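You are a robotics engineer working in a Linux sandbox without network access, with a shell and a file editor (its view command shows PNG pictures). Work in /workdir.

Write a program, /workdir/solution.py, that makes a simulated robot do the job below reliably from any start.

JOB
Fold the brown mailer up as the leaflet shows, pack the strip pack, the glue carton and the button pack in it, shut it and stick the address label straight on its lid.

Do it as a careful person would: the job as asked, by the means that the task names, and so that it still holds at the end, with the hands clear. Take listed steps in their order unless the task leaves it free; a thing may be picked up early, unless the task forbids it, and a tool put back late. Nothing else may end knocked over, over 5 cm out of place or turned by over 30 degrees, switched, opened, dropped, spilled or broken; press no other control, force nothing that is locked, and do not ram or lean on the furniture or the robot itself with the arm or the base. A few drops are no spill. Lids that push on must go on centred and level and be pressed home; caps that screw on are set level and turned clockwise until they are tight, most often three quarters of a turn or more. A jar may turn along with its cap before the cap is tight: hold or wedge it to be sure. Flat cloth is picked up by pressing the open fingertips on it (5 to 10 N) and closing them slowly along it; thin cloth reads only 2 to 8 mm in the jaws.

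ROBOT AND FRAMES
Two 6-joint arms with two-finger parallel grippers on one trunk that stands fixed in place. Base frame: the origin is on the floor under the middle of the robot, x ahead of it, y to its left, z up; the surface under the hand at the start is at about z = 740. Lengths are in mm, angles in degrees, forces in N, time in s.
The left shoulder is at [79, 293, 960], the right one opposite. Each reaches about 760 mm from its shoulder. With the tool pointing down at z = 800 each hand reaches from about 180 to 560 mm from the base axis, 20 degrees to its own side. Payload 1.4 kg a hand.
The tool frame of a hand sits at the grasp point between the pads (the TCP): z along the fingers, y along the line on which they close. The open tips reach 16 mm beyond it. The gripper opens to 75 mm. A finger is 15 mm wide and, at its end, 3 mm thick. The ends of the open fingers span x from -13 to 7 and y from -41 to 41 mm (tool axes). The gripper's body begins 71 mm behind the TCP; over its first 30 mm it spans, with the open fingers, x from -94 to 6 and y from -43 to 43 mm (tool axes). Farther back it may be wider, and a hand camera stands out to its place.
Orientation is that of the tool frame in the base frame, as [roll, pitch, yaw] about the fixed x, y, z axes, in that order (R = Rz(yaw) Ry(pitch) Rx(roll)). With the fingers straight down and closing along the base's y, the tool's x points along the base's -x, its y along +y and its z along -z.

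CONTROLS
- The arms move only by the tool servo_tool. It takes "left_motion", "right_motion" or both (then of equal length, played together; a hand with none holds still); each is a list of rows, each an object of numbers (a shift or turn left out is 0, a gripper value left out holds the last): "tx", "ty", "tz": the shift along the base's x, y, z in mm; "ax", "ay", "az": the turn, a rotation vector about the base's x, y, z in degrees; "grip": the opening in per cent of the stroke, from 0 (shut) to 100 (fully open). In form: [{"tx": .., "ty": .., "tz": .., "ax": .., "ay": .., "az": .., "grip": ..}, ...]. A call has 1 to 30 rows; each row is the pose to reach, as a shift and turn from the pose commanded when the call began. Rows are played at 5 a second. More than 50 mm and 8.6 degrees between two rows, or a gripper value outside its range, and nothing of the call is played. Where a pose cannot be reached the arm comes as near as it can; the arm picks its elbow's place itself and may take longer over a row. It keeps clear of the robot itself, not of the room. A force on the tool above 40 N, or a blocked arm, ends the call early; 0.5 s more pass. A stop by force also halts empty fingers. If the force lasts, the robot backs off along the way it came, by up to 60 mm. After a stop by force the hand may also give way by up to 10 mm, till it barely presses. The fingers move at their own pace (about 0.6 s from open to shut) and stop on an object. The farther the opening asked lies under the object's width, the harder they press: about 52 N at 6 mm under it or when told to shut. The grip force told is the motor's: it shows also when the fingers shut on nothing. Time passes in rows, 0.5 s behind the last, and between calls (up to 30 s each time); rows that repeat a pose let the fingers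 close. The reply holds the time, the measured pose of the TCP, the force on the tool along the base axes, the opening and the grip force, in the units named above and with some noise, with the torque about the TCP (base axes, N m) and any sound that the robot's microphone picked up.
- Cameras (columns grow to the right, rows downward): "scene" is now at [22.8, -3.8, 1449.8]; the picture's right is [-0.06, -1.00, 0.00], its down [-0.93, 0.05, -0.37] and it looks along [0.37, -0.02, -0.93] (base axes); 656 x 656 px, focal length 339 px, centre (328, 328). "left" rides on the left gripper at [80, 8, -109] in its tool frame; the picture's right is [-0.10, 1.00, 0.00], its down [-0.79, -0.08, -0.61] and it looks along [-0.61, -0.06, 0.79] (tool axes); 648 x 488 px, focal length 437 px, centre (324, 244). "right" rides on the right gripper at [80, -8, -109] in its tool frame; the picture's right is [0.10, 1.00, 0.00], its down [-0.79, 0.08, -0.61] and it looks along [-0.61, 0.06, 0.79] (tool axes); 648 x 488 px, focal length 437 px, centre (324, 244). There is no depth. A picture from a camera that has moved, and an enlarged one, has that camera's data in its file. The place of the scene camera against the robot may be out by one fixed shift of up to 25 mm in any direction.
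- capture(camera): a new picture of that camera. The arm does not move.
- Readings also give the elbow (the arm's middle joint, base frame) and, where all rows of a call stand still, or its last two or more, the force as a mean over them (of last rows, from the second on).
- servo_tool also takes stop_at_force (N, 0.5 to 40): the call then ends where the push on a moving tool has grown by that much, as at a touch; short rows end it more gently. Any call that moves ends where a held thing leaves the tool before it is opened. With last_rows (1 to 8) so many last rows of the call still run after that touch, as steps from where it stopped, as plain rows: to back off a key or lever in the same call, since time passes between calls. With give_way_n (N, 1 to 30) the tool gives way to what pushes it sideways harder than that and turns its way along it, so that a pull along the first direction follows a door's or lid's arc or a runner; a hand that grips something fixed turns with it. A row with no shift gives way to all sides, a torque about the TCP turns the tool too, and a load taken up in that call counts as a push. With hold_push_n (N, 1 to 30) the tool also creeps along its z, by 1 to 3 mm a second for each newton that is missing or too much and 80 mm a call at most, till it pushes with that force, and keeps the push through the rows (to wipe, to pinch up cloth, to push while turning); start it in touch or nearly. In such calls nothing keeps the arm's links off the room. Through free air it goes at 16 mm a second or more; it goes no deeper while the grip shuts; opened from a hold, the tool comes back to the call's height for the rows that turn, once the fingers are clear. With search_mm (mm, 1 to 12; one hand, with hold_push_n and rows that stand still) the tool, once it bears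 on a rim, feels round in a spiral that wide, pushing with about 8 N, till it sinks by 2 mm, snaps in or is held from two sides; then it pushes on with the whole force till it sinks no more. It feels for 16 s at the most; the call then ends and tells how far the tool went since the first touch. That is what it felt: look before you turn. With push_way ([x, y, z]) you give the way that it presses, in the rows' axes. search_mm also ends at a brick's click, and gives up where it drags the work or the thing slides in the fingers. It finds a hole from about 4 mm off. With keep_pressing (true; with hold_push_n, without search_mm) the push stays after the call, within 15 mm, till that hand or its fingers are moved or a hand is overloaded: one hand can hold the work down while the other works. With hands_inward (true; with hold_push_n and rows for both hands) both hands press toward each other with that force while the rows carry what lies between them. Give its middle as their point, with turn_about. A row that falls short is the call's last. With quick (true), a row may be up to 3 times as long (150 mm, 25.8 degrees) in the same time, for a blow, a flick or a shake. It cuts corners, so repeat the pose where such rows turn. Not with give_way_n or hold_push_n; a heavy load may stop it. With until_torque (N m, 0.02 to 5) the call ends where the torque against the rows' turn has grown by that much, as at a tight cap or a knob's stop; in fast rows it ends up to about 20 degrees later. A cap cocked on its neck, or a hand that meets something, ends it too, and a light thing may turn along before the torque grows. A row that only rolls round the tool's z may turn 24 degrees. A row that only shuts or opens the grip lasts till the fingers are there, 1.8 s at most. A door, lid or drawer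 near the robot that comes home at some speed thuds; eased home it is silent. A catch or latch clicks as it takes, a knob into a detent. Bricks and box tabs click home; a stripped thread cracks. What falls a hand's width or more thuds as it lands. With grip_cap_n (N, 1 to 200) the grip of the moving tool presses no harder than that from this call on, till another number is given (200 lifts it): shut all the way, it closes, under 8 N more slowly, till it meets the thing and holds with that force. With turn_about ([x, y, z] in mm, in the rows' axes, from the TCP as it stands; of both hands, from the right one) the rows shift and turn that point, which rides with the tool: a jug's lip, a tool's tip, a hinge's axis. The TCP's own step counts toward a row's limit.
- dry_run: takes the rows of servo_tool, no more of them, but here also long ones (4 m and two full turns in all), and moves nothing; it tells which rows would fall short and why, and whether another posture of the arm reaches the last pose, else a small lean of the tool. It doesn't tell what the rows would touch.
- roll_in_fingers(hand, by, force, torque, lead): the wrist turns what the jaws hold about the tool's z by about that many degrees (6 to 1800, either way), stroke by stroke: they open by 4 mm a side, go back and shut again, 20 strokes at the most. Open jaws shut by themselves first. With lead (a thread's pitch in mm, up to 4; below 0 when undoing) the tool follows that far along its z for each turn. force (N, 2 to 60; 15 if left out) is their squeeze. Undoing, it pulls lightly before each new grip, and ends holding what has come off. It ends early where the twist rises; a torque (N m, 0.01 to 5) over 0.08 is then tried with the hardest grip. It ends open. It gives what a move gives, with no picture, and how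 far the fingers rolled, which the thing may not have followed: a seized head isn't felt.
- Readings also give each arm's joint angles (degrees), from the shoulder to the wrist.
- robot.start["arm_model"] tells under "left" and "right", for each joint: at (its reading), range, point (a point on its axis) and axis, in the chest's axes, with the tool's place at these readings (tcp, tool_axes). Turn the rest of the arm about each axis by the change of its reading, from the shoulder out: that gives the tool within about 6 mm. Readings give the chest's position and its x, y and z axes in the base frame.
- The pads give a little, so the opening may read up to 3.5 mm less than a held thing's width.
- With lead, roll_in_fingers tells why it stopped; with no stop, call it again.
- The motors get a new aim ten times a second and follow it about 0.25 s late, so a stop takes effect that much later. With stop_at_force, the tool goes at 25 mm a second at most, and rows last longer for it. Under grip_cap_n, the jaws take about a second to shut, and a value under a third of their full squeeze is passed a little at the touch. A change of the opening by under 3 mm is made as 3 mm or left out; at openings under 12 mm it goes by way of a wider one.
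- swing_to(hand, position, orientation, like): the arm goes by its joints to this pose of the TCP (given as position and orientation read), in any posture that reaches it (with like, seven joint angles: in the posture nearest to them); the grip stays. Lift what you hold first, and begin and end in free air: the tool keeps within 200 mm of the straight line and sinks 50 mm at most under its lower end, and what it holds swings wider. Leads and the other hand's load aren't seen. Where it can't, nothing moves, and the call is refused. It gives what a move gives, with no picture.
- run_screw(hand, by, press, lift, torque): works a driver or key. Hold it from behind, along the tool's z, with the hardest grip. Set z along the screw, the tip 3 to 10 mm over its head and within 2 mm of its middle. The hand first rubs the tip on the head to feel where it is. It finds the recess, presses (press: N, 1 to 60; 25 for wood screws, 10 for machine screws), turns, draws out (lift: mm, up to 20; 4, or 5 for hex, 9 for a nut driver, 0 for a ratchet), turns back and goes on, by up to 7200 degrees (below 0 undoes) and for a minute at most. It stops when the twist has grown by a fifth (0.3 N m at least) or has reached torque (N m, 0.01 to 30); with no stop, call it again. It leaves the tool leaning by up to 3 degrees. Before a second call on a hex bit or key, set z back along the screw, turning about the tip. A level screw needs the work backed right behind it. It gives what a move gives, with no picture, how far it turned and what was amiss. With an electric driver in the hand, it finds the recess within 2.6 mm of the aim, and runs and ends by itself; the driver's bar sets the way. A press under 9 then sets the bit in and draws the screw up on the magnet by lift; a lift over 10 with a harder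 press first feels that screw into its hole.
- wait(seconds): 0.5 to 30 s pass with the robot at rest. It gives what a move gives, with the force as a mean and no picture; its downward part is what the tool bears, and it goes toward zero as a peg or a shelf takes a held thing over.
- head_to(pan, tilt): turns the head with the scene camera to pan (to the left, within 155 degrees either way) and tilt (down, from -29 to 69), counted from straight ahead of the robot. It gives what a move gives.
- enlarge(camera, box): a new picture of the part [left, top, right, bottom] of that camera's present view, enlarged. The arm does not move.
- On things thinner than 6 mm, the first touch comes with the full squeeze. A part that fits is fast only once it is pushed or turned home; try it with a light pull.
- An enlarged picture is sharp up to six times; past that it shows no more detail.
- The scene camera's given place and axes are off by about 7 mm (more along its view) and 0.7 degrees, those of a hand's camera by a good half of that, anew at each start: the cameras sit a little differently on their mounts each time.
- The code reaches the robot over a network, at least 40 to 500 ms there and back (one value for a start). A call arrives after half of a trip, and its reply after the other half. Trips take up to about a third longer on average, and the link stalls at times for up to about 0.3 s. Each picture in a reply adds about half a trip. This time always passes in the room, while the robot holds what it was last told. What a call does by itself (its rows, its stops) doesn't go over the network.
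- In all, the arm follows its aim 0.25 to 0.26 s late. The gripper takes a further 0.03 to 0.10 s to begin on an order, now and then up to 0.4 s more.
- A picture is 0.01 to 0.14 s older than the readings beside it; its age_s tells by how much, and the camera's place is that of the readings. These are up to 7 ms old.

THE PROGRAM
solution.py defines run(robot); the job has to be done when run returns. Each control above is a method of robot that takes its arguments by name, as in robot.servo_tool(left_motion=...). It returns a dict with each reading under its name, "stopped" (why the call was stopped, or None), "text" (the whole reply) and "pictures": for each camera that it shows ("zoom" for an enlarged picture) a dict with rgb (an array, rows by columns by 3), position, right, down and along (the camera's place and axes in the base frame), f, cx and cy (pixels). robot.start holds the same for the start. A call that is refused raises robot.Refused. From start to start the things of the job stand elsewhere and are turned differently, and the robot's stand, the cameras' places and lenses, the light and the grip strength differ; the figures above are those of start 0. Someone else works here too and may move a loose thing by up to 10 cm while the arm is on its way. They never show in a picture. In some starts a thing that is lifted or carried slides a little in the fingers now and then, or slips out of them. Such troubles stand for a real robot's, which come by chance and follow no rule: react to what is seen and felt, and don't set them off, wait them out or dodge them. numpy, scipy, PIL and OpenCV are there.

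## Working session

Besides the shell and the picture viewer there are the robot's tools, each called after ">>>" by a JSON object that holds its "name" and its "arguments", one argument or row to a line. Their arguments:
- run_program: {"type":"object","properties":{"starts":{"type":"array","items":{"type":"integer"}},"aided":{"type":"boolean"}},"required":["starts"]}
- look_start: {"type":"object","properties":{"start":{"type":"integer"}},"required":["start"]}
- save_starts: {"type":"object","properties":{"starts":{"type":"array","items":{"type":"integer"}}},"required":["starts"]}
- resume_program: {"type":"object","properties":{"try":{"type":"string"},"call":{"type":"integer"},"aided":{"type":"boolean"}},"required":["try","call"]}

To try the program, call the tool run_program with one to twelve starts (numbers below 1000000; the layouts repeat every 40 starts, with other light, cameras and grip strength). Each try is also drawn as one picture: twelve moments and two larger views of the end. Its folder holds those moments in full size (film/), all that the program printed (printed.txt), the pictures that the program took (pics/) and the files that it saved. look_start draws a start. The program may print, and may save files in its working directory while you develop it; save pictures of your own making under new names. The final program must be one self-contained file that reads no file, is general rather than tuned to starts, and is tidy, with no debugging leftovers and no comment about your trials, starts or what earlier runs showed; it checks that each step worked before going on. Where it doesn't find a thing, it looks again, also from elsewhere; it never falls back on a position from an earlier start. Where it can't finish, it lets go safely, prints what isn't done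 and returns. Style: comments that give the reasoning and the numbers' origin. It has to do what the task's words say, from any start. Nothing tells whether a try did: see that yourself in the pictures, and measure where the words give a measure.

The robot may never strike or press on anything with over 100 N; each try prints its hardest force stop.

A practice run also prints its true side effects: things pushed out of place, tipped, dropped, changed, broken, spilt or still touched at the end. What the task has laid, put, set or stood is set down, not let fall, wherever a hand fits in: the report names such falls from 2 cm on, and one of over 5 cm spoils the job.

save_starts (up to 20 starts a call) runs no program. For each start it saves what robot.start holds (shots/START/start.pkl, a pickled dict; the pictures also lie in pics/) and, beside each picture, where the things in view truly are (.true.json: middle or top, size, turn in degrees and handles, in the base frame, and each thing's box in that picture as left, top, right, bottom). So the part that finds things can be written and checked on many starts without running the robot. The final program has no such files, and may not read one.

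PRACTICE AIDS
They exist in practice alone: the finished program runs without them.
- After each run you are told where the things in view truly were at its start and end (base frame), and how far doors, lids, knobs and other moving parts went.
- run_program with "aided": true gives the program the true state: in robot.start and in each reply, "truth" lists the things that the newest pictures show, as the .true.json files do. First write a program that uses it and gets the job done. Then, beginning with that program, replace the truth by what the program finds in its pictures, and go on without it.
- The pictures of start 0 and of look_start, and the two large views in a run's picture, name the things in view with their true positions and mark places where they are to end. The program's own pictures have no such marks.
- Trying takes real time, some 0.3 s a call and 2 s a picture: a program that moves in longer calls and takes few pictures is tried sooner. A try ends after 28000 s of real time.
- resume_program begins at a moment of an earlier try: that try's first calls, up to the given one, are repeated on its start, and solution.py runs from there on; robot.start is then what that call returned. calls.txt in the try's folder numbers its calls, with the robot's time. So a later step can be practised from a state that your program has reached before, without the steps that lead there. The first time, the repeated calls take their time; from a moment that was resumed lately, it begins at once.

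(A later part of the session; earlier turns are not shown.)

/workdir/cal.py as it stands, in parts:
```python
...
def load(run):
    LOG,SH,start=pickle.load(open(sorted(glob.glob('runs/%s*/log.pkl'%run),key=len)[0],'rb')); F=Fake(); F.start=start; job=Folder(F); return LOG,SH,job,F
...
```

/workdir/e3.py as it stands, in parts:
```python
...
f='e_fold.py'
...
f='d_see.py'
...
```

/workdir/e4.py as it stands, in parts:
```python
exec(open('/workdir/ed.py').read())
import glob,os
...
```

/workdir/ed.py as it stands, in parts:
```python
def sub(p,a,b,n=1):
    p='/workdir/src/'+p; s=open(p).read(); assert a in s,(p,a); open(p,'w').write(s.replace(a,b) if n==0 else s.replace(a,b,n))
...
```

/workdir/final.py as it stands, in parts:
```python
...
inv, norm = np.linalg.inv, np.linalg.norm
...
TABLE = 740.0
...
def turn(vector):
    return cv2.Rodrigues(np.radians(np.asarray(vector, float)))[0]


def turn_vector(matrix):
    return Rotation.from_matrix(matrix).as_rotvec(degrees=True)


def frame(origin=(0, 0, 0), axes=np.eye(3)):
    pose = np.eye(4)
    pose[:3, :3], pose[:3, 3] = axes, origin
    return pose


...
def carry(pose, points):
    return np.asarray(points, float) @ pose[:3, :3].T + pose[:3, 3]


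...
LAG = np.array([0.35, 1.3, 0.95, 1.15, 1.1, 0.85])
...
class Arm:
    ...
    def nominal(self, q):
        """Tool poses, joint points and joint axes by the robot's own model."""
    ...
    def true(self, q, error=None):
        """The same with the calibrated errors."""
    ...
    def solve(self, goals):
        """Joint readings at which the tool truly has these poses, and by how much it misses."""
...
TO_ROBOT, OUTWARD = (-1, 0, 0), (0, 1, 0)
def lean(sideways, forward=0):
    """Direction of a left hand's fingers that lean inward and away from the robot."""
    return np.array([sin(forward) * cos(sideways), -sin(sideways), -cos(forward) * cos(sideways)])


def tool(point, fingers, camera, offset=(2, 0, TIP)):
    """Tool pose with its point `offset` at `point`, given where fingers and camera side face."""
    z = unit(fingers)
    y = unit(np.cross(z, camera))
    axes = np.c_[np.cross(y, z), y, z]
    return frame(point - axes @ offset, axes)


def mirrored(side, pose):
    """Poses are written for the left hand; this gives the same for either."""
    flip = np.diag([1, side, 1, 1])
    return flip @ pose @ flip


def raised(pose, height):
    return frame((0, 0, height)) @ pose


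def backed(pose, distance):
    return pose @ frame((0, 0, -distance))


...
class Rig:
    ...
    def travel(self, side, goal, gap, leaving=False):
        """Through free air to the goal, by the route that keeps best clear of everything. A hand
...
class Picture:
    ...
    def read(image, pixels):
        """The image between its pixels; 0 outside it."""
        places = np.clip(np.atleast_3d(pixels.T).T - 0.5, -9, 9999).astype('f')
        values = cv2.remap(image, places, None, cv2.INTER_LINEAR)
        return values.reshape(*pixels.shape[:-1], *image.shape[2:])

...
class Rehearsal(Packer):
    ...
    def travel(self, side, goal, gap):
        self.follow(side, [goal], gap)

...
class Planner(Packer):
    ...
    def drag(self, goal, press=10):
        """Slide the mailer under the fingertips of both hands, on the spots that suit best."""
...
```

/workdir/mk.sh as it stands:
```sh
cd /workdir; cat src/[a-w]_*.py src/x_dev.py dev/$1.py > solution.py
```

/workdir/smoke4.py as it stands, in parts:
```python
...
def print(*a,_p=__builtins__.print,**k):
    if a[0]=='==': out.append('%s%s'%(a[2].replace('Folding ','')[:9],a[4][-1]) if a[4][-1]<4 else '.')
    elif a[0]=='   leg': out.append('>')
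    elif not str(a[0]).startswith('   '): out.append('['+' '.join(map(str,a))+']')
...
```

View /workdir/q1.png

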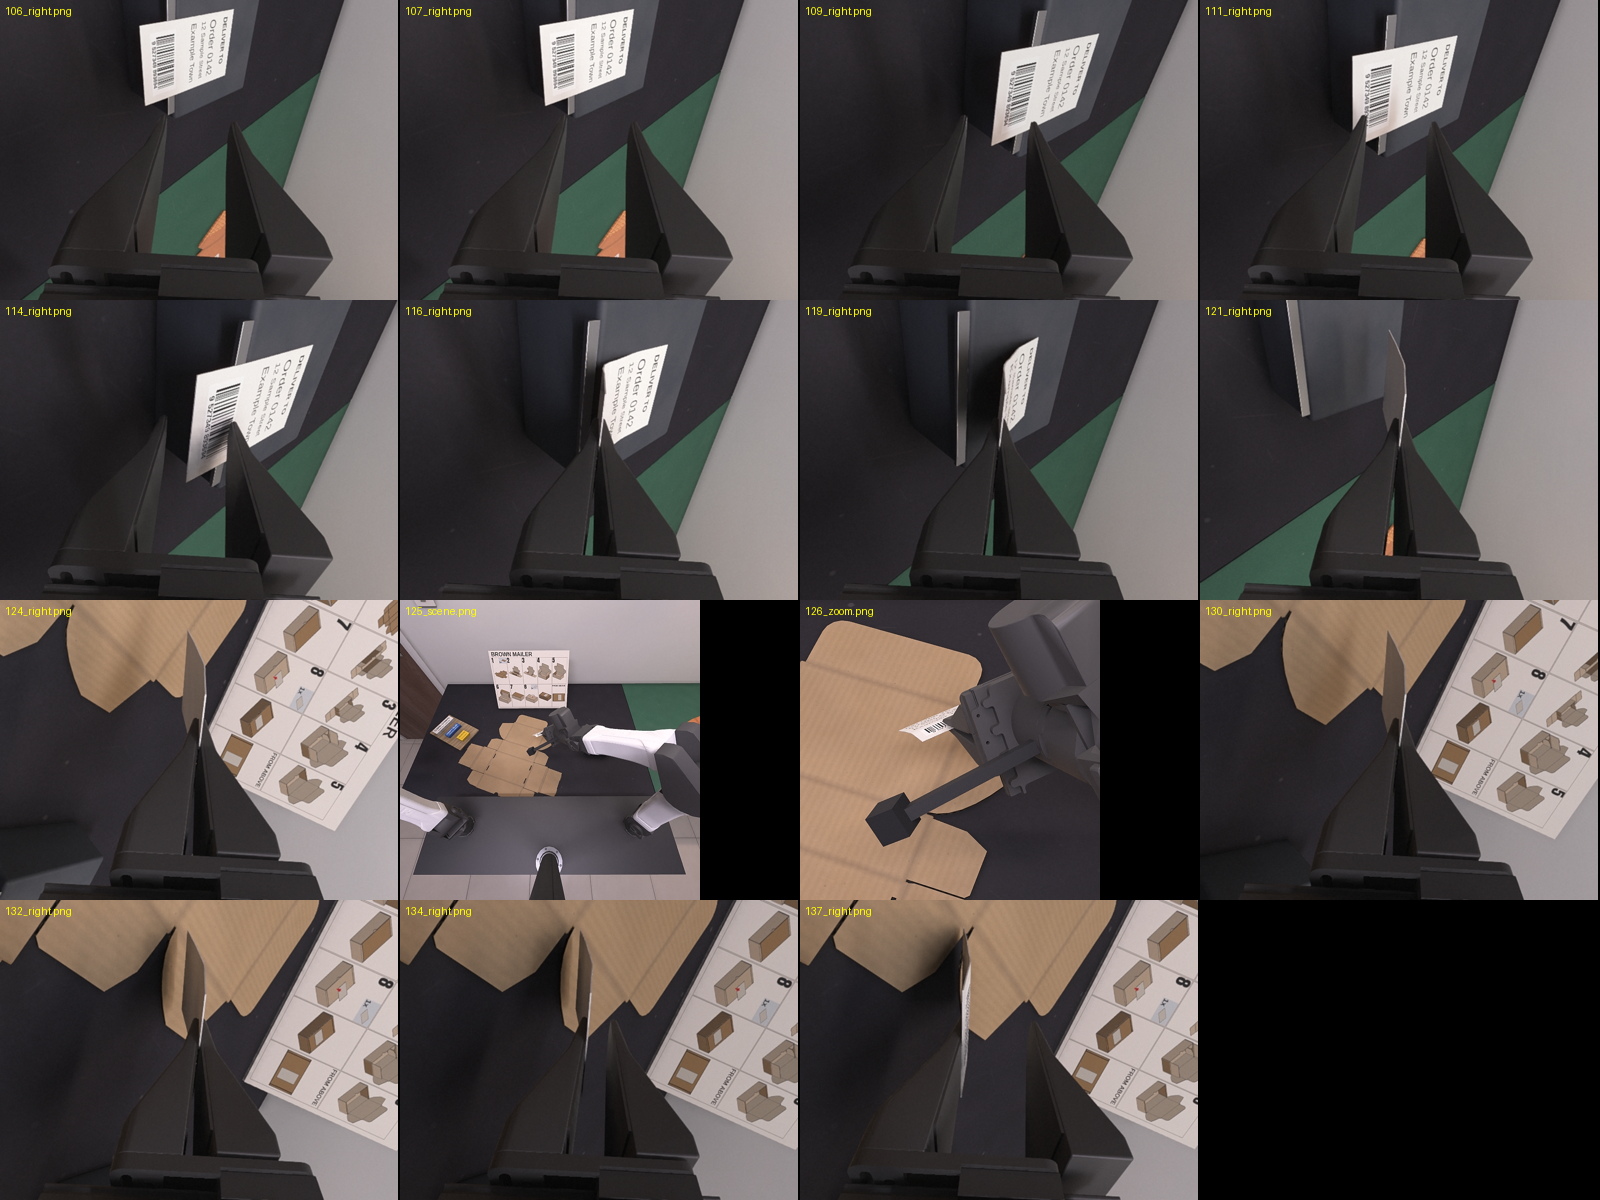

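```bash
cd /workdir && cat src/b_arm.py && sed -n 1,175p src/c_rig.py
```

```text
# ---------------------------------------------------------------- one arm

JOINTS = [0, 1, 3, 4, 5, 6]     # the third of the seven readings is no joint
TIP = 16.0                      # the fingertips lie this far beyond the TCP
# Friction makes each joint trail its command by this much (measured in free moves).
LAG = np.array([0.35, 1.3, 0.95, 1.15, 1.1, 0.85])
# N m per radian with which the joints pull toward their command.
STIFFNESS = np.array([80, 80, 80, 10, 10, 10.0])
NOTHING = np.zeros((0, 3))
CAMERA = 21     # radius of the ball round a hand's camera


def hand_balls(gap):
    """Balls (x, y, z, radius) in the tool frame that cover the gripper and its camera."""
    balls = [(x, y, -63, 14) for x in (-82, -57, -31, -6) for y in (-32, -11, 11, 32)]
    balls += [(-44, 0, -95, 32), (-44, 0, -125, 32), (-80, 0, -90, 20), (-44, 0, -166, 40),
              (80, 0, -115, CAMERA), (45, 0, -115, 9), (15, 0, -115, 9)]
    # A finger is a wedge: straight on the camera's side, sloping at 45 degrees on the other.
    for z, back, thick, count in ((14, -4, 2.5, 2), (6, -12, 4, 2), (-4, -22, 7, 3),
                                  (-14, -33, 12, 3), (-26, -48, 17, 3), (-41, -85, 24, 4)):
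        balls += [(x, side * (gap + thick) / 2, z, thick / 2) for side in (1, -1)
                  for x in np.linspace(back + thick / 2, 7 - thick / 2, count)]
    return np.array(balls, float)


class Arm:
    """Kinematics of one arm, for many postures at once, as it is read and as it truly stands."""

    load = NOTHING      # corners of what the hand carries, in the tool frame
    adrift = True       # whether its command is known only roughly
    push = 0            # how hard it is told to push
    effort = 1.0        # and the share of that push which the robot allows

    def __init__(self, side, start):
        self.side, self.name = side, 'left' if side == LEFT else 'right'
        model, chest = start['arm_model'][self.name], np.array(start['chest position'])
        self.zero = np.array(model['at'])[JOINTS]
        self.limits = np.array(model['range'])[JOINTS].T
        self.points = np.array(model['point'])[JOINTS] + chest
        self.axes = np.array([unit(model['axis'][j]) for j in JOINTS])
        self.home = frame(model['tcp'] + chest, turn(turn_vector(np.array(model['tool_axes']).T)))
        # Rows: joint offsets, sag per N m of weight, shift and turn of the foot and of the camera.
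        self.error = np.zeros((4, 6))
        self.gap = start[self.name + '_finger_gap']
        self.relax(start)
        self.command = self.nominal(self.aim)[0][0]

    def joints(self, reading):
        return np.array(reading[self.name + '_joint angles'])[JOINTS]

    def relax(self, reading):
        """Aim at where the arm stands."""
        self.aim, self.drag, self.push = self.joints(reading), np.zeros(6), 0
        self.ordered = (self.aim, 0)

    def nominal(self, q):
        """Tool poses, joint points and joint axes by the robot's own model."""
        q = np.atleast_2d(q)
        spin, shift = np.tile(np.eye(3), (len(q), 1, 1)), np.zeros((len(q), 3))
        points, axes = [], []
        for point, axis, angle in zip(self.points, self.axes, (q - self.zero).T):
            points.append(spin @ point + shift)
            axes.append(spin @ axis)
            skew = np.cross(np.eye(3), axis)
            spin = spin @ (np.eye(3) + sin(angle)[:, None, None] * skew
                           + (1 - cos(angle))[:, None, None] * (skew @ skew))
            shift = points[-1] - spin @ point
        poses = np.tile(np.eye(4), (len(q), 1, 1))
        poses[:, :3, :3], poses[:, :3, 3] = spin, shift
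        return poses @ self.home, np.stack(points, 1), np.stack(axes, 1)

    def true(self, q, error=None):
        """The same with the calibrated errors."""
        offset, sag, foot = (self.error if error is None else error)[:3]
        poses, points, axes = self.nominal(q)
        # Rough masses (kg) of the links beyond each joint: only the load's shape matters.
        centres = [points[:, 1:3].mean(1), points[:, 2:4].mean(1), points[:, 4], points[:, 5],
                   (poses @ [-35, 0, -100, 1])[:, :3]]
        weight = np.zeros((len(poses), 6))
        for last, (mass, centre) in enumerate(zip((1.2, 0.9, 0.45, 0.4, 0.75), centres), 2):
            lever = np.cross(axes[:, :last], centre[:, None] - points[:, :last])
            weight[:, :last] -= 9.81e-3 * mass * lever[..., 2]
        poses, points, axes = self.nominal(q + offset + sag * weight)
        base = frame(self.points[0] + foot[:3], turn(foot[3:])) @ frame(-self.points[0])
        return base @ poses, carry(base, points), axes @ base[:3, :3].T

    def camera(self, q, given, error=None):
        """The true pose of the hand's camera, from the one that comes with its picture."""
        error = self.error if error is None else error
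        return nudged(np.squeeze(self.true(q, error)[0] @ inv(self.nominal(q)[0])) @ given, error[3])

    def roughly(self, goals):
        """Joint angles for these poses in closed form: the wrist lies in the arm's upright plane,
        in which the second to fourth joints turn. The lengths are those of the arm's model."""
        goals = mirrored(self.side, frame(-np.r_[self.points[0, :2], self.points[1, 2]]) @ goals)
        x, y, z = (goals[:, :3] @ (-44, 0, -166.3, 1)).T
        out = np.c_[x, y, 0 * z] / np.hypot(x, y)[:, None]
        ahead, aside, up = np.einsum('kpi,pij->kpj', [out, np.cross((0, 0, 1), out), 0 * out + (0, 0, 1)],
                                     goals[:, :3, :3])
        pitch = np.pi + np.arctan2(-ahead[:, 2], -up[:, 2])
        rolled = np.cos(pitch)[:, None] * ahead - np.sin(pitch)[:, None] * up
        # Height and distance from the shoulder as a complex number.
        wrist = z + 1j * (np.hypot(x, y) - 20) - 74 * np.exp(1j * pitch)
        elbow = np.arccos(np.clip((np.abs(wrist) ** 2 - 264 ** 2 - 252.2 ** 2) / (2 * 264 * 252.2), -0.99, 0.99))
        shoulder = np.angle(wrist / (264 + 252.2 * np.exp(1j * elbow)))
        elbow += np.arctan2(60, 245)
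        return np.degrees(np.c_[-np.arctan2(y, x), shoulder, elbow, pitch - shoulder - elbow,
                                np.arccos(-aside[:, 2]), np.arctan2(rolled[:, 1], rolled[:, 0])])

    def solve(self, goals):
        """Joint readings at which the tool truly has these poses, and by how much it misses."""
        goals = np.array(goals)
        q = np.clip(self.roughly(goals) - self.error[0], *self.limits)
        short, busy = np.full(len(q), np.inf), np.arange(len(q))
        for _ in range(10):
            poses, points, axes = self.true(q[busy])
            twist = turn_vector(goals[busy, :3, :3] @ poses[:, :3, :3].transpose(0, 2, 1))
            # A degree of twist counts like 3 mm.
            miss = np.hstack([goals[busy, :3, 3] - poses[:, :3, 3], 3 * twist])
            slope = np.concatenate([np.radians(np.cross(axes, poses[:, None, :3, 3] - points)),
                                    3 * axes], 2)
            step = np.linalg.solve(slope @ slope.transpose(0, 2, 1) + 0.02 * np.eye(6),
                                   slope @ miss[..., None])[..., 0]
            step /= np.maximum(1, np.abs(step).max(1, keepdims=True) / 30)
            moved = np.clip(q[busy] + step, self.limits[0] + 3, self.limits[1] - 3) - q[busy]
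            q[busy], short[busy] = q[busy] + moved, norm(miss, axis=1)
            busy = busy[np.abs(moved).max(1) > 0.05]
            if not len(busy):
                break
        return q, short

    def slack(self, q, miss):
        """How far these postures are from the joints' limits, a degree counting like 3 mm.
        A nearly straight elbow is hard to steer."""
        angles = np.minimum(q - self.limits[0] - (4, 4, 22, 4, 4, 4), self.limits[1] - 4 - q).min(1)
        return np.where(miss > 1, -10 - miss, 3 * angles)

    def balls(self, q, gap, as_read=False):
        """Centres (postures, balls, 3) and radii of balls round hand, wrist and both long links."""
        poses, points, axes = self.nominal(q) if as_read else self.true(q)
        hand = np.vstack([hand_balls(gap), np.insert(self.load, 3, 4, 1)])
        motor = points[:, 4] - 27 * axes[:, 4]
        links = [points[:, j] + share * (points[:, j - 1] - points[:, j])
                 for j in (3, 2) for share in (0, 0.2, 0.4, 0.6, 0.8)]
        centres = hand[:, :3] @ poses[:, :3, :3].transpose(0, 2, 1) + poses[:, None, :3, 3]
        centres = np.concatenate([centres, np.stack([points[:, 4], motor, *links], 1)], 1)
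        return centres, np.r_[hand[:, 3], 38, 40, [45] * len(links)]

    def levers(self, q):
        """Metres that the fingertips move for a radian of each joint, and the joints' axes."""
        poses, points, axes = self.nominal(q)
        return np.cross(axes, (poses @ [0, 0, TIP, 1])[:, None, :3] - points) / 1000, axes

    def give(self, way):
        """Millimetres by which a newton along this direction holds the fingertips back."""
        return 1000 * np.sum((self.levers(self.aim)[0] @ way) ** 2 / STIFFNESS)

    def wind(self, q, force):
        """How far the joints' commands must lie beyond q for the fingertips to push with force."""
        levers, axes = self.levers(q)
        wind = np.degrees(np.sum(levers * np.reshape(force, (-1, 1, 3)), 2) / STIFFNESS)
        # More than 21 degrees between tool and command would come near the robot's force stop.
        return wind / np.maximum(1, norm(wind[:, None] @ axes, axis=2) / 21)

    def order(self, q, force):
        """Aim at the posture q, the fingertips pushing with force: the joints' commands for that
        in free air, and what the push adds to them."""
        # A joint that has moved 0.1 degrees one way is sliding that way against its friction.
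        self.drag = np.clip(self.drag + (q - self.aim) / 0.1, -1, 1)
        self.aim, self.push = q, norm(force)
        self.effort = self.effort if self.push else 1.0
        self.ordered = (q + LAG * self.drag, self.wind(q, force)[0])
        return self.ordered

    def pose_for(self, free, wind):
        return self.nominal(np.clip(free + self.effort * wind, self.limits[0] + 0.3, self.limits[1] - 0.3))[0][0]

    def overdone(self, trouble):
        """Whether this only means that the push it was told to give is more than the robot allows."""
        if f'({self.name} hand): the arm was blocked' in trouble:
            return self.push > 6 and self.effort > 0.6
        return (self.push > 12 and self.effort > 0.6
                and bool(re.search(self.name + r' hand(\): the force| out of reach)', trouble)))

    def row(self, pose, gap):
        """The row of servo_tool that commands this pose."""
        change = np.r_[pose[:3, 3] - self.command[:3, 3],
                       turn_vector(pose[:3, :3] @ self.command[:3, :3].T)]
        row = dict(zip(('tx', 'ty', 'tz', 'ax', 'ay', 'az'), change.tolist()))
        if gap is not None:
            row['grip'] = float(np.clip(gap / 0.75, 0, 100))
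        return row


# ---------------------------------------------------------------- moving both arms

TO_ROBOT, OUTWARD = (-1, 0, 0), (0, 1, 0)


def lean(sideways, forward=0):
    """Direction of a left hand's fingers that lean inward and away from the robot."""
    return np.array([sin(forward) * cos(sideways), -sin(sideways), -cos(forward) * cos(sideways)])


def tool(point, fingers, camera, offset=(2, 0, TIP)):
    """Tool pose with its point `offset` at `point`, given where fingers and camera side face."""
    z = unit(fingers)
    y = unit(np.cross(z, camera))
    axes = np.c_[np.cross(y, z), y, z]
    return frame(point - axes @ offset, axes)


def mirrored(side, pose):
    """Poses are written for the left hand; this gives the same for either."""
    flip = np.diag([1, side, 1, 1])
    return flip @ pose @ flip


def raised(pose, height):
    return frame((0, 0, height)) @ pose


def backed(pose, distance):
    return pose @ frame((0, 0, -distance))


def between(ours, theirs):
    """The clearance between two arms' balls; the small ones at the fingertips are left out."""
    (a, ra), (b, rb) = ((centres[:, radii > 8], radii[radii > 8]) for centres, radii in (ours, theirs))
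    squares = np.sum(a * a, 2)[..., None] + np.sum(b * b, 2)[:, None] - 2 * a @ b.transpose(0, 2, 1)
    return ((np.sqrt(np.abs(squares)) - rb).min(2) - ra).min(1)


def from_plate(centres, radii):
    """The plate that carries the arms reaches to x = 160, at z = 840 to 862; the hands must also
    keep 60 mm from the shoulders that stand on it."""
    x, y, z = np.moveaxis(centres, 2, 0)
    plate = np.hypot(np.maximum(x - 160, 0), np.maximum(np.abs(z - 851) - 11, 0)) - radii
    shoulder = norm([x - 60, np.abs(y) - 300, z - 960], axis=0) - 60 - radii
    return np.minimum(plate[:, :-5].min(1), shoulder[:, :-12].min(1))


def from_refusal(centres, radii):
    """The robot itself refuses commands that come near its plate, the camera most of all."""
    return from_plate(centres, radii + 18 * (radii == CAMERA)) - 18


def from_mailer(centres, radii, angles):
    return np.min([(slab_distance(pose, PANELS[name][3], CARD, centres) - radii).min(1)
                   for name, pose in panel_frames(np.eye(4), angles).items()], 0)


class Rig:
    """The two arms, what is known to stand round them, and the ways to move them."""

    rolled = None   # the side wall that was rolled last
    locked = ()     # and those whose tabs have been heard to click home
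    table_edge = 0
    holder = None   # (side, force) of a hand that presses the mailer on the table

    def __init__(self, robot):
        self.robot, self.reading = robot, robot.start
        self.arms = {side: Arm(side, robot.start) for side in (LEFT, RIGHT)}
        self.box = None         # the mailer's pose
        self.angles = {}        # and the angles of its creases
        self.obstacles = {}     # name: (map of the distance from it, height of its top)
        self.scene_error = np.eye(4)
        self.cards = {}         # camera: the card's colour in its pictures
        self.packs = {}         # name: pose

    def pose(self, side):
        """Where the tool is meant to stand."""
        return self.arms[side].true(self.arms[side].aim)[0][0]

    def actual(self, side):
        arm = self.arms[side]
        return arm.true(arm.joints(self.reading))[0][0]

    def trailing(self, side):
        """By how much the fingertips are behind their aim."""
        return ((self.pose(side) - self.actual(side)) @ (0, 0, TIP, 1))[:3]

    def gap(self, side):
        return self.reading[self.arms[side].name + '_finger_gap']

    def expect(self, condition, trouble):
        if not condition:
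            raise Failed(trouble)

    def play(self, sides, postures, gap=None, force=(0, 0, 0)):
        """Take one arm, or a pair, through these postures; gap and force may change by row."""
        if np.isscalar(sides):
            sides, postures = [sides], [postures]
        count = len(postures[0])
        forces = np.broadcast_to(force, (len(sides), count, 3))
        goals = [{side: (self.arms[side].order(q[k], push[k]), width)
                  for side, q, push in zip(sides, postures, forces)}
                 for k, width in enumerate(np.broadcast_to(gap, count))]
        if self.holder and self.holder[0] in sides:
            self.holder = None
        if self.holder:
            # The table's friction alone does not hold the card: the holder pushes back as well.
            side, down = self.holder
            for goal, push in zip(goals, forces[0]):
                goal[side] = (self.arms[side].order(self.arms[side].aim, (*-0.55 * push[:2], -down)), None)
        while goals:
            goals = self.send(goals)

    def send(self, goals, **options):
        """One call of servo_tool toward these goals, {side: (order, gap)}; returns those left."""
        rows, reached, last = [], [], {side: self.arms[side].command for side in goals[0]}
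        for k, goal in enumerate(goals[:30]):
            poses = {side: self.arms[side].pose_for(*order) for side, (order, _) in goal.items()}
            # servo_tool allows 30 rows of 50 mm and 8.6 degrees.
            parts = max(rows_needed(last[side], poses[side], 49, 8.4) for side in goal)
            rows += [{side: (blend(last[side], poses[side], (n + 1) / parts), gap)
                      for side, (_, gap) in goal.items()} for n in range(parts)]
            reached += [k] * (parts - 1) + [k + 1]
            last = poses
        del rows[30:]
        motions = {self.arms[side].name + '_motion': [self.arms[side].row(*row[side]) for row in rows] for side in last}
        try:
            self.reading = self.robot.servo_tool(**motions, **options)
        except self.robot.Refused as refusal:
            # The controller may break a call off on its way, which is like a stop.
            self.reading = {**self.robot.wait(seconds=1), 'stopped': str(refusal)}
        if 'click' in self.reading['text'] and self.rolled not in (None, *self.locked):
            self.locked = (*self.locked, self.rolled)
        # A stop ends the call and relaxes both hands; a row that falls short only ends it.
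        stop = self.reading['stopped'] or ''
        trouble = stop or ''.join(re.findall(r'.*short by.*', self.reading['text']))
        row = min(map(int, [*re.findall(r'row (\d+)', trouble)[:1], len(rows)]))
        for side, (pose, gap) in rows[row - 1].items():
            self.arms[side].command = pose
            self.arms[side].gap = self.arms[side].gap if gap is None else gap
        shortfall = re.search(r'short by ([\d.]+) mm and ([\d.]+)', trouble)
        if not trouble or not stop and max(map(float, shortfall.groups())) < 7:
            for side in last:
                self.arms[side].adrift |= bool(trouble)
            return goals[reached[row - 1]:]
        # Card that slides between the jaws counts as a lost load. After that, or after a push that
        # was too much, both hands are sent on to where they were meant to be.
        harmless = 'left the tool' in stop or any(arm.overdone(trouble) for arm in self.arms.values())
        for side, arm in self.arms.items():
            arm.effort *= 0.85 if arm.overdone(trouble) else 1
            arm.adrift |= bool(stop) or side in last
            if stop:
                arm.command = arm.nominal(arm.joints(self.reading))[0][0]
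            if not harmless:
                arm.relax(self.reading)
        if not harmless:
            self.holder = None
            raise Failed('an arm was stopped on its way')
        holding = {side: (arm.ordered, None) for side, arm in self.arms.items()}
        return [{**holding, **goal} for goal in goals[min(reached[row - 1], len(goals) - 1):]]

    def follow(self, side, poses, gap=None, force=(0, 0, 0)):
        postures, miss = self.arms[side].solve(poses)
        if miss.max() > 12:
            raise Failed(f'the {self.arms[side].name} arm cannot reach its work')
        self.play(side, postures, gap, force)

    def line(self, side, goal, step=15, gap=None, force=(0, 0, 0)):
        """Straight to the goal, step mm a row."""
        start = self.pose(side)
        count = rows_needed(start, goal, step, 6)
        self.follow(side, [blend(start, goal, (k + 1) / count) for k in range(count)], gap, force)
```

```bash
cd /workdir && sh mk.sh q1 && cp solution.py devbuild.py && cp final_v1.py solution.py && cat runs/114_start1014/pics/109_right.json | head -c 700; echo; ls runs/114_start1014; cat > fr.py <<'EOF'
import sys,glob,json,pickle,os
import numpy as np
import importlib.util
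spec=importlib.util.spec_from_file_location('sol','/workdir/devbuild.py'); S=importlib.util.module_from_spec(spec); sys.modules['sol']=S; spec.loader.exec_module(S)
from scipy.optimize import least_squares
np.set_printoptions(precision=2,suppress=True,linewidth=200)
run=glob.glob('/workdir/runs/%s*'%sys.argv[1])[0]
ST=pickle.load(open(run+'/states.pkl','rb')); T=sorted(ST)
calls=[l.split() for l in open(run+'/calls.txt') if l[0].isdigit()]
print(len(T),calls[:3],calls[-3:])
EOF
python3 fr.py 114
```

```text
{"position": [273.5, -145.2, 916.0], "right": [0.761, -0.0355, 0.6479], "down": [-0.4528, -0.7441, 0.491], "along": [0.4646, -0.6671, -0.5824], "f": 436.6, "cx": 324.0, "cy": 244.0, "age_s": 0.024}
calls.txt
film
film.png
looks.pks
pics
printed.txt
solution.py
states.pkl
tell.txt
61 [['1', '2.0', 's', 'servo_tool'], ['2', '2.9', 's', 'swing_to'], ['3', '8.2', 's', 'servo_tool']] [['111', '208.5', 's', 'capture'], ['112', '210.0', 's', 'servo_tool'], ['113', '210.2', 's', 'capture']]
```

```bash
cd /workdir && cat > fr.py <<'EOF'
import sys,glob,json,pickle,os
import numpy as np
import importlib.util
spec=importlib.util.spec_from_file_location('sol','/workdir/devbuild.py'); S=importlib.util.module_from_spec(spec); sys.modules['sol']=S; spec.loader.exec_module(S)
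from scipy.optimize import least_squares
np.set_printoptions(precision=2,suppress=True,linewidth=200)
run=glob.glob('/workdir/runs/%s*'%sys.argv[1])[0]
ST=pickle.load(open(run+'/states.pkl','rb')); T=np.array(sorted(ST))
calls=[l.split() for l in open(run+'/calls.txt') if l[0].isdigit()]
shots=[float(c[1]) for c in calls if c[3] in('capture','enlarge')]
pics=sorted(glob.glob(run+'/pics/*.json'),key=lambda p:int(os.path.basename(p).split('_')[0]))
pics=[p for p in pics if 'true' not in p]
first=[p for p in pics if os.path.basename(p).startswith('000')]; pics=[p for p in pics if p not in first]
print(len(shots),len(pics),len(first))
def cam(p):
    j=json.load(open(p)); M=np.eye(4); M[:3,:3]=S.turn(S.turn_vector(np.array([j['right'],j['down'],j['along']]).T)); M[:3,3]=j['position']; return M
st0=pickle.loads(ST[T[0]][0]); mount={}
for s,n in((1,'left'),(-1,'right')):
    a=st0['arms'][s]; f=[p for p in first if n in p]
    mount[n]=np.linalg.inv(a.nominal(a.aim)[0][0])@cam(f[0]) if f else None
for t,p in zip(shots,pics):
    n=p.split('_')[-1][:-5]
    if n not in mount: continue
    a=pickle.loads(ST[T[T<=t+.01].max()][0])['arms'][1 if n=='left' else -1]; C=cam(p)
    def res(q):
        D=np.linalg.inv(C)@a.nominal(q)[0][0]@mount[n]; return np.r_[D[:3,3],3*S.turn_vector(D[:3,:3])]
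    q=least_squares(res,a.aim).x
    print(t,n[0],'aim',a.aim.round(1),'drag',a.drag.round(1),'read-aim',q-a.aim,'lag/LAG',((sum(a.ordered)-q)*a.drag/S.LAG).round(1))
EOF
python3 fr.py 114
```

```text
41 41 3
26.6 l aim [  12.7    9.6  101.2   52.4  103.2 -101.4] drag [ 1. -1.  1. -1.  1. -1.] read-aim [ 0.6   0.21 -0.    0.8   0.17  0.51] lag/LAG [-0.7  1.2  1.   1.7  0.8  1.6]
31.2 l aim [ 35.5  44.2  46.8  79.   93.9 -60.5] drag [ 1.  1. -1.  1. -1.  1.] read-aim [ 0.27  0.83 -1.8   1.28 -0.22  0.15] lag/LAG [ 0.2  0.4 -0.9 -0.1  0.8  0.8]
41.8 l aim [ -8.1  15.3 103.5  51.7  73.7  36.7] drag [-1. -1.  1. -1. -1.  1.] read-aim [ 0.63  2.19 -2.2  -1.05 -2.08  1.67] lag/LAG [ 2.8  2.7  3.3  0.1 -0.9 -1. ]
46.0 l aim [-3.5 43.8 59.7 72.9 83.6 51.2] drag [ 1.  1. -1.  1.  1.  1.] read-aim [ 0.67  2.32 -4.18  0.09 -2.04  1.11] lag/LAG [-0.9 -0.8 -3.4  0.9  2.9 -0.3]
52.9 l aim [-44.5  44.9  96.8  68.5  30.9  74.7] drag [-1.  1.  1. -1. -1.  1.] read-aim [  2.84  -1.16   5.67 -11.45  -2.05  10.3 ] lag/LAG [  9.1   1.9  -5.   -9.   -0.9 -11.1]
57.8 l aim [-47.2  -6.  122.   74.3  65.3  80.3] drag [-1. -1.  1.  1.  1.  1.] read-aim [ 4.51 -3.19  2.   -3.67 -1.4   6.58] lag/LAG [13.9 -1.5 -1.1  4.2  2.3 -6.7]
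63.2 l aim [  3.   17.5 137.7   5.9  45.6  96.8] drag [ 1.  1.  1. -1. -1.  1.] read-aim [ 1.89  1.58 -0.37 -5.64  0.61  5.2 ] lag/LAG [-4.4 -0.2  1.4 -3.9  1.6 -5.1]
67.1 l aim [ 11.7 -21.  164.   -2.8  55.1 100.3] drag [ 1. -1.  1. -1.  1.  1.] read-aim [ 2.    4.52 -0.49 -7.79  1.51  3.95] lag/LAG [-4.7  4.5  1.5 -5.8 -0.4 -3.7]
78.7 l aim [  15.3  -14.4  158.3   -5.2  102.9 -101.9] drag [ 1. -1.  1. -1.  1. -1.] read-aim [ 3.42  5.37 -6.03  4.24  3.33  3.72] lag/LAG [-8.8  5.1  7.3  4.7 -2.   5.4]
95.1 r aim [ 44.4  48.9  56.1  73.3  98.3 -49.4] drag [ 1.  1. -1. -1.  1.  1.] read-aim [ 0.42 -0.92  1.33 -1.36  0.06  0.07] lag/LAG [-0.2  1.7  2.4 -0.2  0.9  0.9]
99.3 r aim [ 57.8  27.8 100.2  37.7 116.8 -53.8] drag [ 1. -1.  1. -1.  1. -1.] read-aim [ 0.14  0.18  0.04  0.57  0.05 -0.  ] lag/LAG [0.6 1.1 1.  1.5 1.  1. ]
103.4 r aim [ 76.4  -9.7 122.2  46.2  96.  -78.5] drag [ 1. -1.  1.  1. -1. -1.] read-aim [-0.33 -0.6   0.45 -0.51 -0.61 -0.25] lag/LAG [1.9 0.5 0.5 1.4 0.4 0.7]
107.6 r aim [  48.7  -11.3  146.7    3.6  107.9 -105.3] drag [-1. -1.  1. -1.  1. -1.] read-aim [ 0.17 -0.94  0.19  0.99  0.43  0.08] lag/LAG [1.5 0.3 0.8 1.9 0.6 1.1]
119.3 r aim [ 14.6  14.8 107.8  51.1  53.9  35.7] drag [-1. -1.  1. -1. -1.  1.] read-aim [-1.21  2.32 -2.34 -0.09 -0.37 -1.99] lag/LAG [-2.5  2.8  3.5  0.9  0.7  3.3]
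123.6 r aim [  6.2  -9.1 147.8  27.7  42.4  68.5] drag [-1. -1.  1. -1. -1.  1.] read-aim [-0.75  2.81 -2.47 -1.1   0.25 -1.79] lag/LAG [-1.1  3.2  3.6  0.   1.2  3.1]
127.3 r aim [ 27.6   4.1 136.3   5.9  72.5  92.2] drag [ 1.  1. -1. -1.  1.  1.] read-aim [-1.33  3.06 -2.61  0.2   0.45 -2.81] lag/LAG [ 4.8 -1.4 -1.7  1.2  0.6  4.3]
131.5 r aim [ 47.  -30.5 138.9  46.   85.4 108. ] drag [ 1. -1.  1.  1.  1.  1.] read-aim [-4.61  2.32 -1.5  -1.81 -0.63 -5.82] lag/LAG [14.2  2.8  2.6  2.6  1.6  7.9]
136.5 r aim [ 32.2  36.9  72.3  65.3  78.9 104.2] drag [-1.  1. -1.  1. -1. -1.] read-aim [-0.76  3.6  -5.33  1.67  1.02 -2.95] lag/LAG [-1.2 -1.8 -4.6 -0.5  1.9 -2.5]
180.4 r aim [-49.2  22.5  83.1  76.7  89.6 -46.4] drag [ 1.  1. -1.  1. -1.  1.] read-aim [ 67.25 -53.91  76.85 -63.87  18.72 159.92] lag/LAG [-191.2   42.5   81.9   56.5   18.  -187.1]
181.7 r aim [-49.2  22.5  83.1  76.7  89.6 -46.4] drag [ 1.  1. -1.  1. -1.  1.] read-aim [ 67.12 -53.99  76.97 -64.17  18.64 160.08] lag/LAG [-190.8   42.5   82.    56.8   17.9 -187.3]
181.8 r aim [-49.2  22.5  83.1  76.7  89.6 -46.4] drag [ 1.  1. -1.  1. -1.  1.] read-aim [ 67.12 -53.99  76.97 -64.17  18.64 160.08] lag/LAG [-190.8   42.5   82.    56.8   17.9 -187.3]
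185.2 r aim [-49.2  22.5  83.1  76.7  89.6 -46.4] drag [ 1.  1. -1.  1. -1.  1.] read-aim [ 61.47 -33.71  84.56 -91.97  12.48 153.58] lag/LAG [-174.6   26.9   90.    81.    12.3 -179.7]
186.6 r aim [-49.2  22.5  83.1  76.7  89.6 -46.4] drag [ 1.  1. -1.  1. -1.  1.] read-aim [ 61.43 -35.62  81.33 -89.16  12.48 153.49] lag/LAG [-174.5   28.4   86.6   78.5   12.3 -179.6]
188.9 r aim [-49.2  22.5  83.1  76.7  89.6 -46.4] drag [ 1.  1. -1.  1. -1.  1.] read-aim [  58.06  -16.89   81.89 -107.1    10.29  151.02] lag/LAG [-164.9   14.    87.2   94.1   10.4 -176.7]
190.9 r aim [-49.2  22.5  83.1  76.7  89.6 -46.4] drag [ 1.  1. -1.  1. -1.  1.] read-aim [  58.3   -21.38   79.7  -102.45   10.52  151.  ] lag/LAG [-165.6   17.4   84.9   90.1   10.6 -176.6]
194.2 r aim [-49.2  22.5  83.1  76.7  89.6 -46.4] drag [ 1.  1. -1.  1. -1.  1.] read-aim [ 58.44 -28.2   77.64 -93.51  10.55 150.95] lag/LAG [-166.    22.7   82.7   82.3   10.6 -176.6]
196.5 r aim [  9.  -22.3 149.2  11.9 100.2 104.8] drag [-1. -1. -1.  1. -1. -1.] read-aim [ 0.19 -1.14  0.69 -0.23 -0.05 -0.18] lag/LAG [1.6 0.1 1.7 1.2 1.  0.8]
199.0 r aim [ 39.9  12.3 119.4   3.3  97.7 102.1] drag [ 1.  1. -1. -1. -1. -1.] read-aim [ 0.14  0.48  0.19  0.8  -0.5  -0.19] lag/LAG [0.6 0.6 1.2 1.7 0.5 0.8]
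203.4 r aim [ 40.   18.  124.1  -7.1  97.8 102.1] drag [ 1.  1.  1. -1.  1.  1.] read-aim [-0.01 -0.02 -0.1   0.92  0.44  0.11] lag/LAG [1.  1.  1.1 1.8 0.6 0.9]
206.9 r aim [ 41.4  23.7 135.5 -24.   98.8 103.1] drag [ 1.  1.  1. -1.  1.  1.] read-aim [0.03 0.01 0.17 0.93 0.41 0.31] lag/LAG [0.9 1.  0.8 1.8 0.6 0.6]
208.5 r aim [ 41.4  23.7 135.5 -24.   98.8 103.1] drag [ 1.  1.  1. -1.  1.  1.] read-aim [0.05 0.06 0.25 0.62 0.5  0.3 ] lag/LAG [0.9 1.  0.7 1.5 0.5 0.6]
210.2 r aim [ 41.4  23.7 135.5 -24.   98.8 103.1] drag [ 1.  1.  1. -1.  1.  1.] read-aim [0.04 0.13 0.41 0.13 0.46 0.33] lag/LAG [0.9 0.9 0.6 1.1 0.6 0.6]
```

```bash
cd /workdir && cat > fr2.py <<'EOF'
exec(open('fr.py').read().split('for t,p in zip')[0])
from sol import *
st=pickle.loads(ST[T[-1]][0]); a=st['arms'][-1]; label=st['label']
print(a.limits); 
def grip(shut=0): return label @ tool((-37 + 7 * shut, 0, 11 * shut), lean(0, 45), OUTWARD)
Q=np.array([(17.9,-31.5,160.07,12.5,108.2,113.7),(12.27,-11.2,167.66,-15.3,102.1,107.2),(12.23,-13.1,164.4,-12.5,102.1,107.1),(8.86,5.6,165.0,-30.4,99.9,104.6),(9.1,1.1,162.8,-25.75,100.1,104.6),(9.24,-5.7,160.7,-16.8,100.15,104.55)])
P=[raised(backed(grip(),50),45),backed(grip(),35),frame((10,2.7,9.8))@backed(grip(),35),grip(),grip(1),raised(grip(1),20)]
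q,miss=a.solve(P)
for i in range(6): print(q[i],round(miss[i],1),'read-aim',Q[i]-q[i], carry(a.true(Q[i])[0][0],(0,0,16))-carry(P[i],(0,0,16)))
EOF
python3 fr2.py 114; grep -n '!!' runs/114_start1014/tell.txt | head
```

```text
41 41 3
[[-148.  -88.    2.  -88.    2. -118.]
 [ 173.  118.  175.   88.  178.  118.]]
[ 13.25 -30.36 160.58   9.3  103.1  108.  ] 0.0 read-aim [ 4.65 -1.14 -0.51  3.2   5.1   5.7 ] [-4.7   5.08  2.86]
[ 12.07 -11.42 167.33 -16.71 102.3  107.09] 0.0 read-aim [ 0.2   0.22  0.33  1.41 -0.2   0.11] [-7.42  0.11 -7.51]
[ 12.22 -11.87 164.14 -13.03 102.41 107.21] 0.0 read-aim [ 0.01 -1.23  0.26  0.53 -0.31 -0.11] [-1.18  0.82  3.02]
[  9.65   4.35 164.59 -30.23 100.66 105.26] 0.0 read-aim [-0.79  1.25  0.41 -0.17 -0.76 -0.66] [-5.74 -2.89 -8.57]
[  9.05   1.44 162.42 -25.22 100.25 104.81] 0.0 read-aim [ 0.05 -0.34  0.38 -0.53 -0.15 -0.21] [-0.43  0.76  1.45]
[  9.04  -5.35 160.67 -16.63 100.24 104.8 ] 0.0 read-aim [ 0.2  -0.35  0.03 -0.17 -0.09 -0.25] [0.63 1.66 2.18]
1:  !! 35.4 left hand out of reach, approached as far as the arm can: row 15 (row 15: the arm would meet the robot's body; short by 20.0 mm and 3.0 degrees)
2:  !! 113.8 right hand out of reach, approached as far as the arm can: row 25 (row 25: the arm would meet the robot's body; short by 16.0 mm and 2.0 degrees)
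```

```bash
cd /workdir && cp -r src src_112 && sed -n '/    def hold(/,/^    def [a-z_]*(self[^)]*):$/p' src/e_fold.py | head -30; grep -n "def step_aside" -A8 src/*.py; grep -n "def parked" -A8 src/*.py; grep -n "def squeeze" -A10 src/c_rig.py; grep -n "def let_go" -A10 src/*.py; python3 - <<'EOF'
import glob,json,pickle
for s in range(40):
    f=glob.glob(f'/workdir/shots/{s}/pics/*scene.true.json')
    if not f: continue
    T=json.load(open(f[0])); T=T if isinstance(T,list) else T.get('things',T)
    d={t['name']:t for t in T}
    m=d.get('brown mailer'); l=d.get('address label') or d.get('label feeder')
    print(s,m and (m['centre'][:2],m['yaw']+90),l and (l['centre'][:2],l['yaw']+90),end=' | ')
EOF
```

```text
    def hold(self, side, u, v, fingers, camera=TO_ROBOT, force=20, above=25, height=CARD):
        """Press the mailer on the table with the fingertips."""
        spot = tool((u, v, height), fingers, camera)
        self.reach(side, raised(spot, above), 0)
        self.slide(side, spot, 8)
        self.bear_down(side, force)
        self.angles['tilt'] = 0

    def hold_floor(self, side):
src/d_see.py:182:    def step_aside(self, *sides):
src/d_see.py-183-        """Out of the scene camera's view of board and feeder."""
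src/d_see.py-184-        for side in sides:
src/d_see.py-185-            self.travel(side, mirrored(side, tool((250, 580, TABLE + 200), (0, 0, -1), (-1, 0, 0))), 60)
src/d_see.py-186-            self.anchor(side)
src/d_see.py-187-
src/d_see.py-188-    def survey(self):
src/d_see.py-189-        """Find the flat blank, and map what the hands and the mailer must keep clear of."""
src/d_see.py-190-        self.step_aside(LEFT, RIGHT)
src/c_rig.py:221:    def parked(self, side):
src/c_rig.py-222-        """Beside the mailer and high enough to pass over feeder, packs and side walls."""
src/c_rig.py-223-        return mirrored(side, tool((330, 390, TABLE + 190), (sin(20), 0, -cos(20)), (-1, 0, 0)))
src/c_rig.py-224-
src/c_rig.py-225-    def travel(self, side, goal, gap, leaving=False):
src/c_rig.py-226-        """Through free air to the goal, by the route that keeps best clear of everything. A hand
src/c_rig.py-227-        that is leaving its work may brush past the mailer if there is no other way."""
src/c_rig.py-228-        arm, best = self.arms[side], (-np.inf, None)
src/c_rig.py-229-        start, width = self.pose(side), max(gap, arm.gap)
195:    def squeeze(self, side, force, rows=4):
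196-        """Shut the jaws with no more than this force, which also caps all later grips."""
197-        goals = [{side: (self.arms[side].ordered, 0)}] * rows
198-        while goals:
199-            goals = self.send(goals, grip_cap_n=force)
200-
201-    def keep_clear(self, name, cells, top):
202-        self.obstacles[name] = (CELL * distance_transform_edt(~cells), top)
203-
204-    def room(self, side, postures, gap):
205-        """The clearance of an arm in these postures from each thing round it."""
src/e_fold.py:67:    def let_go(self, side, height=70):
src/e_fold.py-68-        self.stay(side, rows=1)
src/e_fold.py-69-        self.line(side, raised(self.pose(side), height), 14)
src/e_fold.py-70-
src/e_fold.py-71-    def crease_back(self, s, sideways, held, edge=26):
src/e_fold.py-72-        """No finger gets under the flat lid. So the back wall is held down and the blank's front
src/e_fold.py-73-        edge is rubbed up with a pad: the crease keeps some 15 degrees, and the lid stands off."""
src/e_fold.py-74-        radius, gap = FLOOR_U + 139, 60
src/e_fold.py-75-
src/e_fold.py-76-        def at(a, out=0):
src/e_fold.py-77-            point = (FLOOR_U - radius * cos(a) - out, edge, radius * sin(a))
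0 ([429.0, -120.0], -13.0) ([430.0, -448.0], -6.0) | 1 ([455.0, -73.0], -81.0) ([410.0, -497.0], -17.0) | 2 ([448.0, 100.0], -80.0) ([369.0, -359.0], 5.0) | 3 ([364.0, 138.0], -23.0) None | 4 ([318.0, 147.0], 4.0) ([411.0, -287.0], -11.0) | 5 ([323.0, 39.0], 1.0) ([377.0, -363.0], 7.0) | 6 ([314.0, -32.0], -26.0) ([414.0, -400.0], 12.0) | 7 ([317.0, 0.0], -16.0) ([388.0, -397.0], -7.0) | 8 ([343.0, -75.0], 2.0) ([422.0, -393.0], -1.0) | 9 ([381.0, 70.0], -3.0) ([463.0, -299.0], 24.0) | 10 ([304.0, -31.0], -30.0) ([395.0, -405.0], 13.0) | 11 ([383.0, -22.0], 11.0) ([424.0, -407.0], 7.0) | 12 ([317.0, 111.0], 13.0) ([418.0, -248.0], 18.0) | 13 ([408.0, 42.0], 16.0) ([409.0, -347.0], 7.0) | 14 ([325.0, 203.0], -19.0) None | 15 ([333.0, 54.0], -9.0) ([382.0, -396.0], -9.0) | 16 ([405.0, 161.0], -12.0) ([492.0, -264.0], 13.0) | 17 ([402.0, 5.0], -18.0) None | 18 ([401.0, 38.0], -85.0) ([434.0, -400.0], -16.0) | 19 ([367.0, 18.0], 19.0) ([363.0, -364.0], 9.0) | 20 ([341.0, 57.0], 31.0) ([405.0, -285.0], 5.0) | 21 ([340.0, 14.0], 5.0) ([418.0, -394.0], 9.0) | 22 ([411.0, -56.0], -12.0) ([471.0, -408.0], 11.0) | 23 ([341.0, -64.0], 8.0) ([425.0, -404.0], -9.0) | 24 ([413.0, 212.0], -2.0) ([516.0, -252.0], 8.0) | 25 ([358.0, -11.0], 20.0) ([423.0, -471.0], 15.0) | 26 ([402.0, -27.0], 8.0) ([453.0, -378.0], 34.0) | 27 ([329.0, -50.0], 16.0) ([393.0, -409.0], -1.0) | 28 ([346.0, 84.0], 18.0) ([415.0, -237.0], -4.0) | 29 ([366.0, 72.0], -17.0) ([423.0, -287.0], -7.0) | 30 ([302.0, -17.0], -16.0) ([385.0, -436.0], -5.0) | 31 ([373.0, -41.0], 6.0) ([398.0, -363.0], 5.0) | 32 ([417.0, -39.0], 31.0) ([443.0, -418.0], 21.0) | 33 ([343.0, 22.0], -10.0) ([380.0, -321.0], 20.0) | 34 ([305.0, 181.0], -2.0) ([403.0, -254.0], -7.0) | 35 ([391.0, 54.0], -14.0) ([473.0, -317.0], 5.0) | 36 ([365.0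, -1.0], 7.0) ([374.0, -343.0], 8.0) | 37 ([417.0, 116.0], 0.0) ([464.0, -287.0], 4.0) | 38 ([421.0, -47.0], 7.0) ([486.0, -449.0], -4.0) | 39 ([330.0, -62.0], 15.0) ([370.0, -395.0], -15.0) | 
```

```bash
cd /workdir && python3 - <<'EOF'
exec(open('/workdir/ed.py').read())
sub('src/d_see.py' if False else 'd_see', "            self.travel(side, mirrored(side, tool((250, 580, TABLE + 200), (0, 0, -1), (-1, 0, 0))), 60)\n",
"""            aside = mirrored(side, tool((250, 580, TABLE + 200), (0, 0, -1), (-1, 0, 0)))
            self.travel(side, aside, 0 if len(self.arms[side].load) else 60)
""") if False else None
print(open('/workdir/ed.py').read())
EOF
sed -n '/    def take_label/,/    def shut_and_label/p' src/f_pack.py
```

```text
def sub(p,a,b,n=1):
    p='/workdir/src/'+p; s=open(p).read(); assert a in s,(p,a); open(p,'w').write(s.replace(a,b) if n==0 else s.replace(a,b,n))
def cut(p,a,b,new):
    p='/workdir/src/'+p; s=open(p).read(); i=s.index(a); j=s.index(b,i+1) if b else len(s); open(p,'w').write(s[:i]+new+s[j:])

    def take_label(self):
        """Pinch the end that hangs over the feeder's edge, and peel the label off upward."""
        def grip(shut=0):
            # The stiff end swings up about the feeder's edge as the jaws close; the hand goes with it.
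            return self.label @ tool((-37 + 7 * shut, 0, 11 * shut), lean(0, 45), OUTWARD)

        for _ in range(4):
            self.travel(RIGHT, raised(backed(grip(), 50), 45), 34)
            self.stay(RIGHT, rows=2)
            seen = self.spot_label(self.picture(RIGHT), FEEDER_TOP, self.label, 120)
            if seen is None:
                self.step_aside(RIGHT)
                self.find_label(self.picture())
                continue
            moved = rows_needed(seen, self.label, 25, 15) > 1
            self.note_label(seen)
            if not moved:
                break
        else:
            raise Failed('the label was not found on its feeder')
        self.line(RIGHT, backed(grip(), 35), 10)
        self.settle(RIGHT); tell(self,'before',RIGHT)
        self.line(RIGHT, frame((self.pose(RIGHT) - self.actual(RIGHT))[:3, 3]) @ grip(), 6); tell(self,'at label',RIGHT)
        shares = np.linspace(0, 1, 7)[1:]
        self.follow(RIGHT, [grip(share) for share in shares], 34 * (1 - shares)); tell(self,'closing %.2f'%self.gap(RIGHT),RIGHT)
        self.squeeze(RIGHT, 200); tell(self,'gripped %.2f'%self.gap(RIGHT),RIGHT)
        # It hangs on along the fingers.
        self.arms[RIGHT].load = at_height(rectangle(62, 20), TIP + 75)
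        self.line(RIGHT, raised(grip(1), 20), 4)
        self.line(RIGHT, raised(grip(1), 100), 12); tell(self,'lifted',RIGHT)

    def lay_label(self):
        """The hanging end touches the lid first and sticks. The held end is lowered about it,
        and the opened fingers are drawn out from under it. The glue clings to them and would drag
        the box along, so the other hand holds it."""
        def at(a):
            radius = 81 + a / 11
            return self.box @ LABEL_PLACE @ tool((43 - radius * cos(a), 0, radius * sin(a)), lean(0, 48), OUTWARD)

        if not len(self.arms[RIGHT].load):
            self.take_label()
            self.look()
        self.hold(LEFT, 0, 76, lean(34, 16), force=10, height=LID_TOP)
        self.travel(RIGHT, raised(at(55), 45), 0)
        self.line(RIGHT, raised(at(55), 25), 8)
        self.settle(RIGHT); tell(self,'above',RIGHT)
        self.line(RIGHT, at(55), 5); tell(self,'touch',RIGHT)
        self.follow(RIGHT, [at(a) for a in span(55, 7, 4)]); tell(self,'low',RIGHT)
        self.stay(RIGHT, gap=12, rows=3)
        self.arms[RIGHT].load = NOTHING
        self.line(RIGHT, frame(self.box[:3, :3] @ (-45, 0, 4)) @ at(7), 4); tell(self,'out',RIGHT)
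        self.line(RIGHT, raised(self.pose(RIGHT), 40))
        self.let_go(LEFT, 50); tell(self,'free',RIGHT)

    def shut_and_label(self, *how):
```

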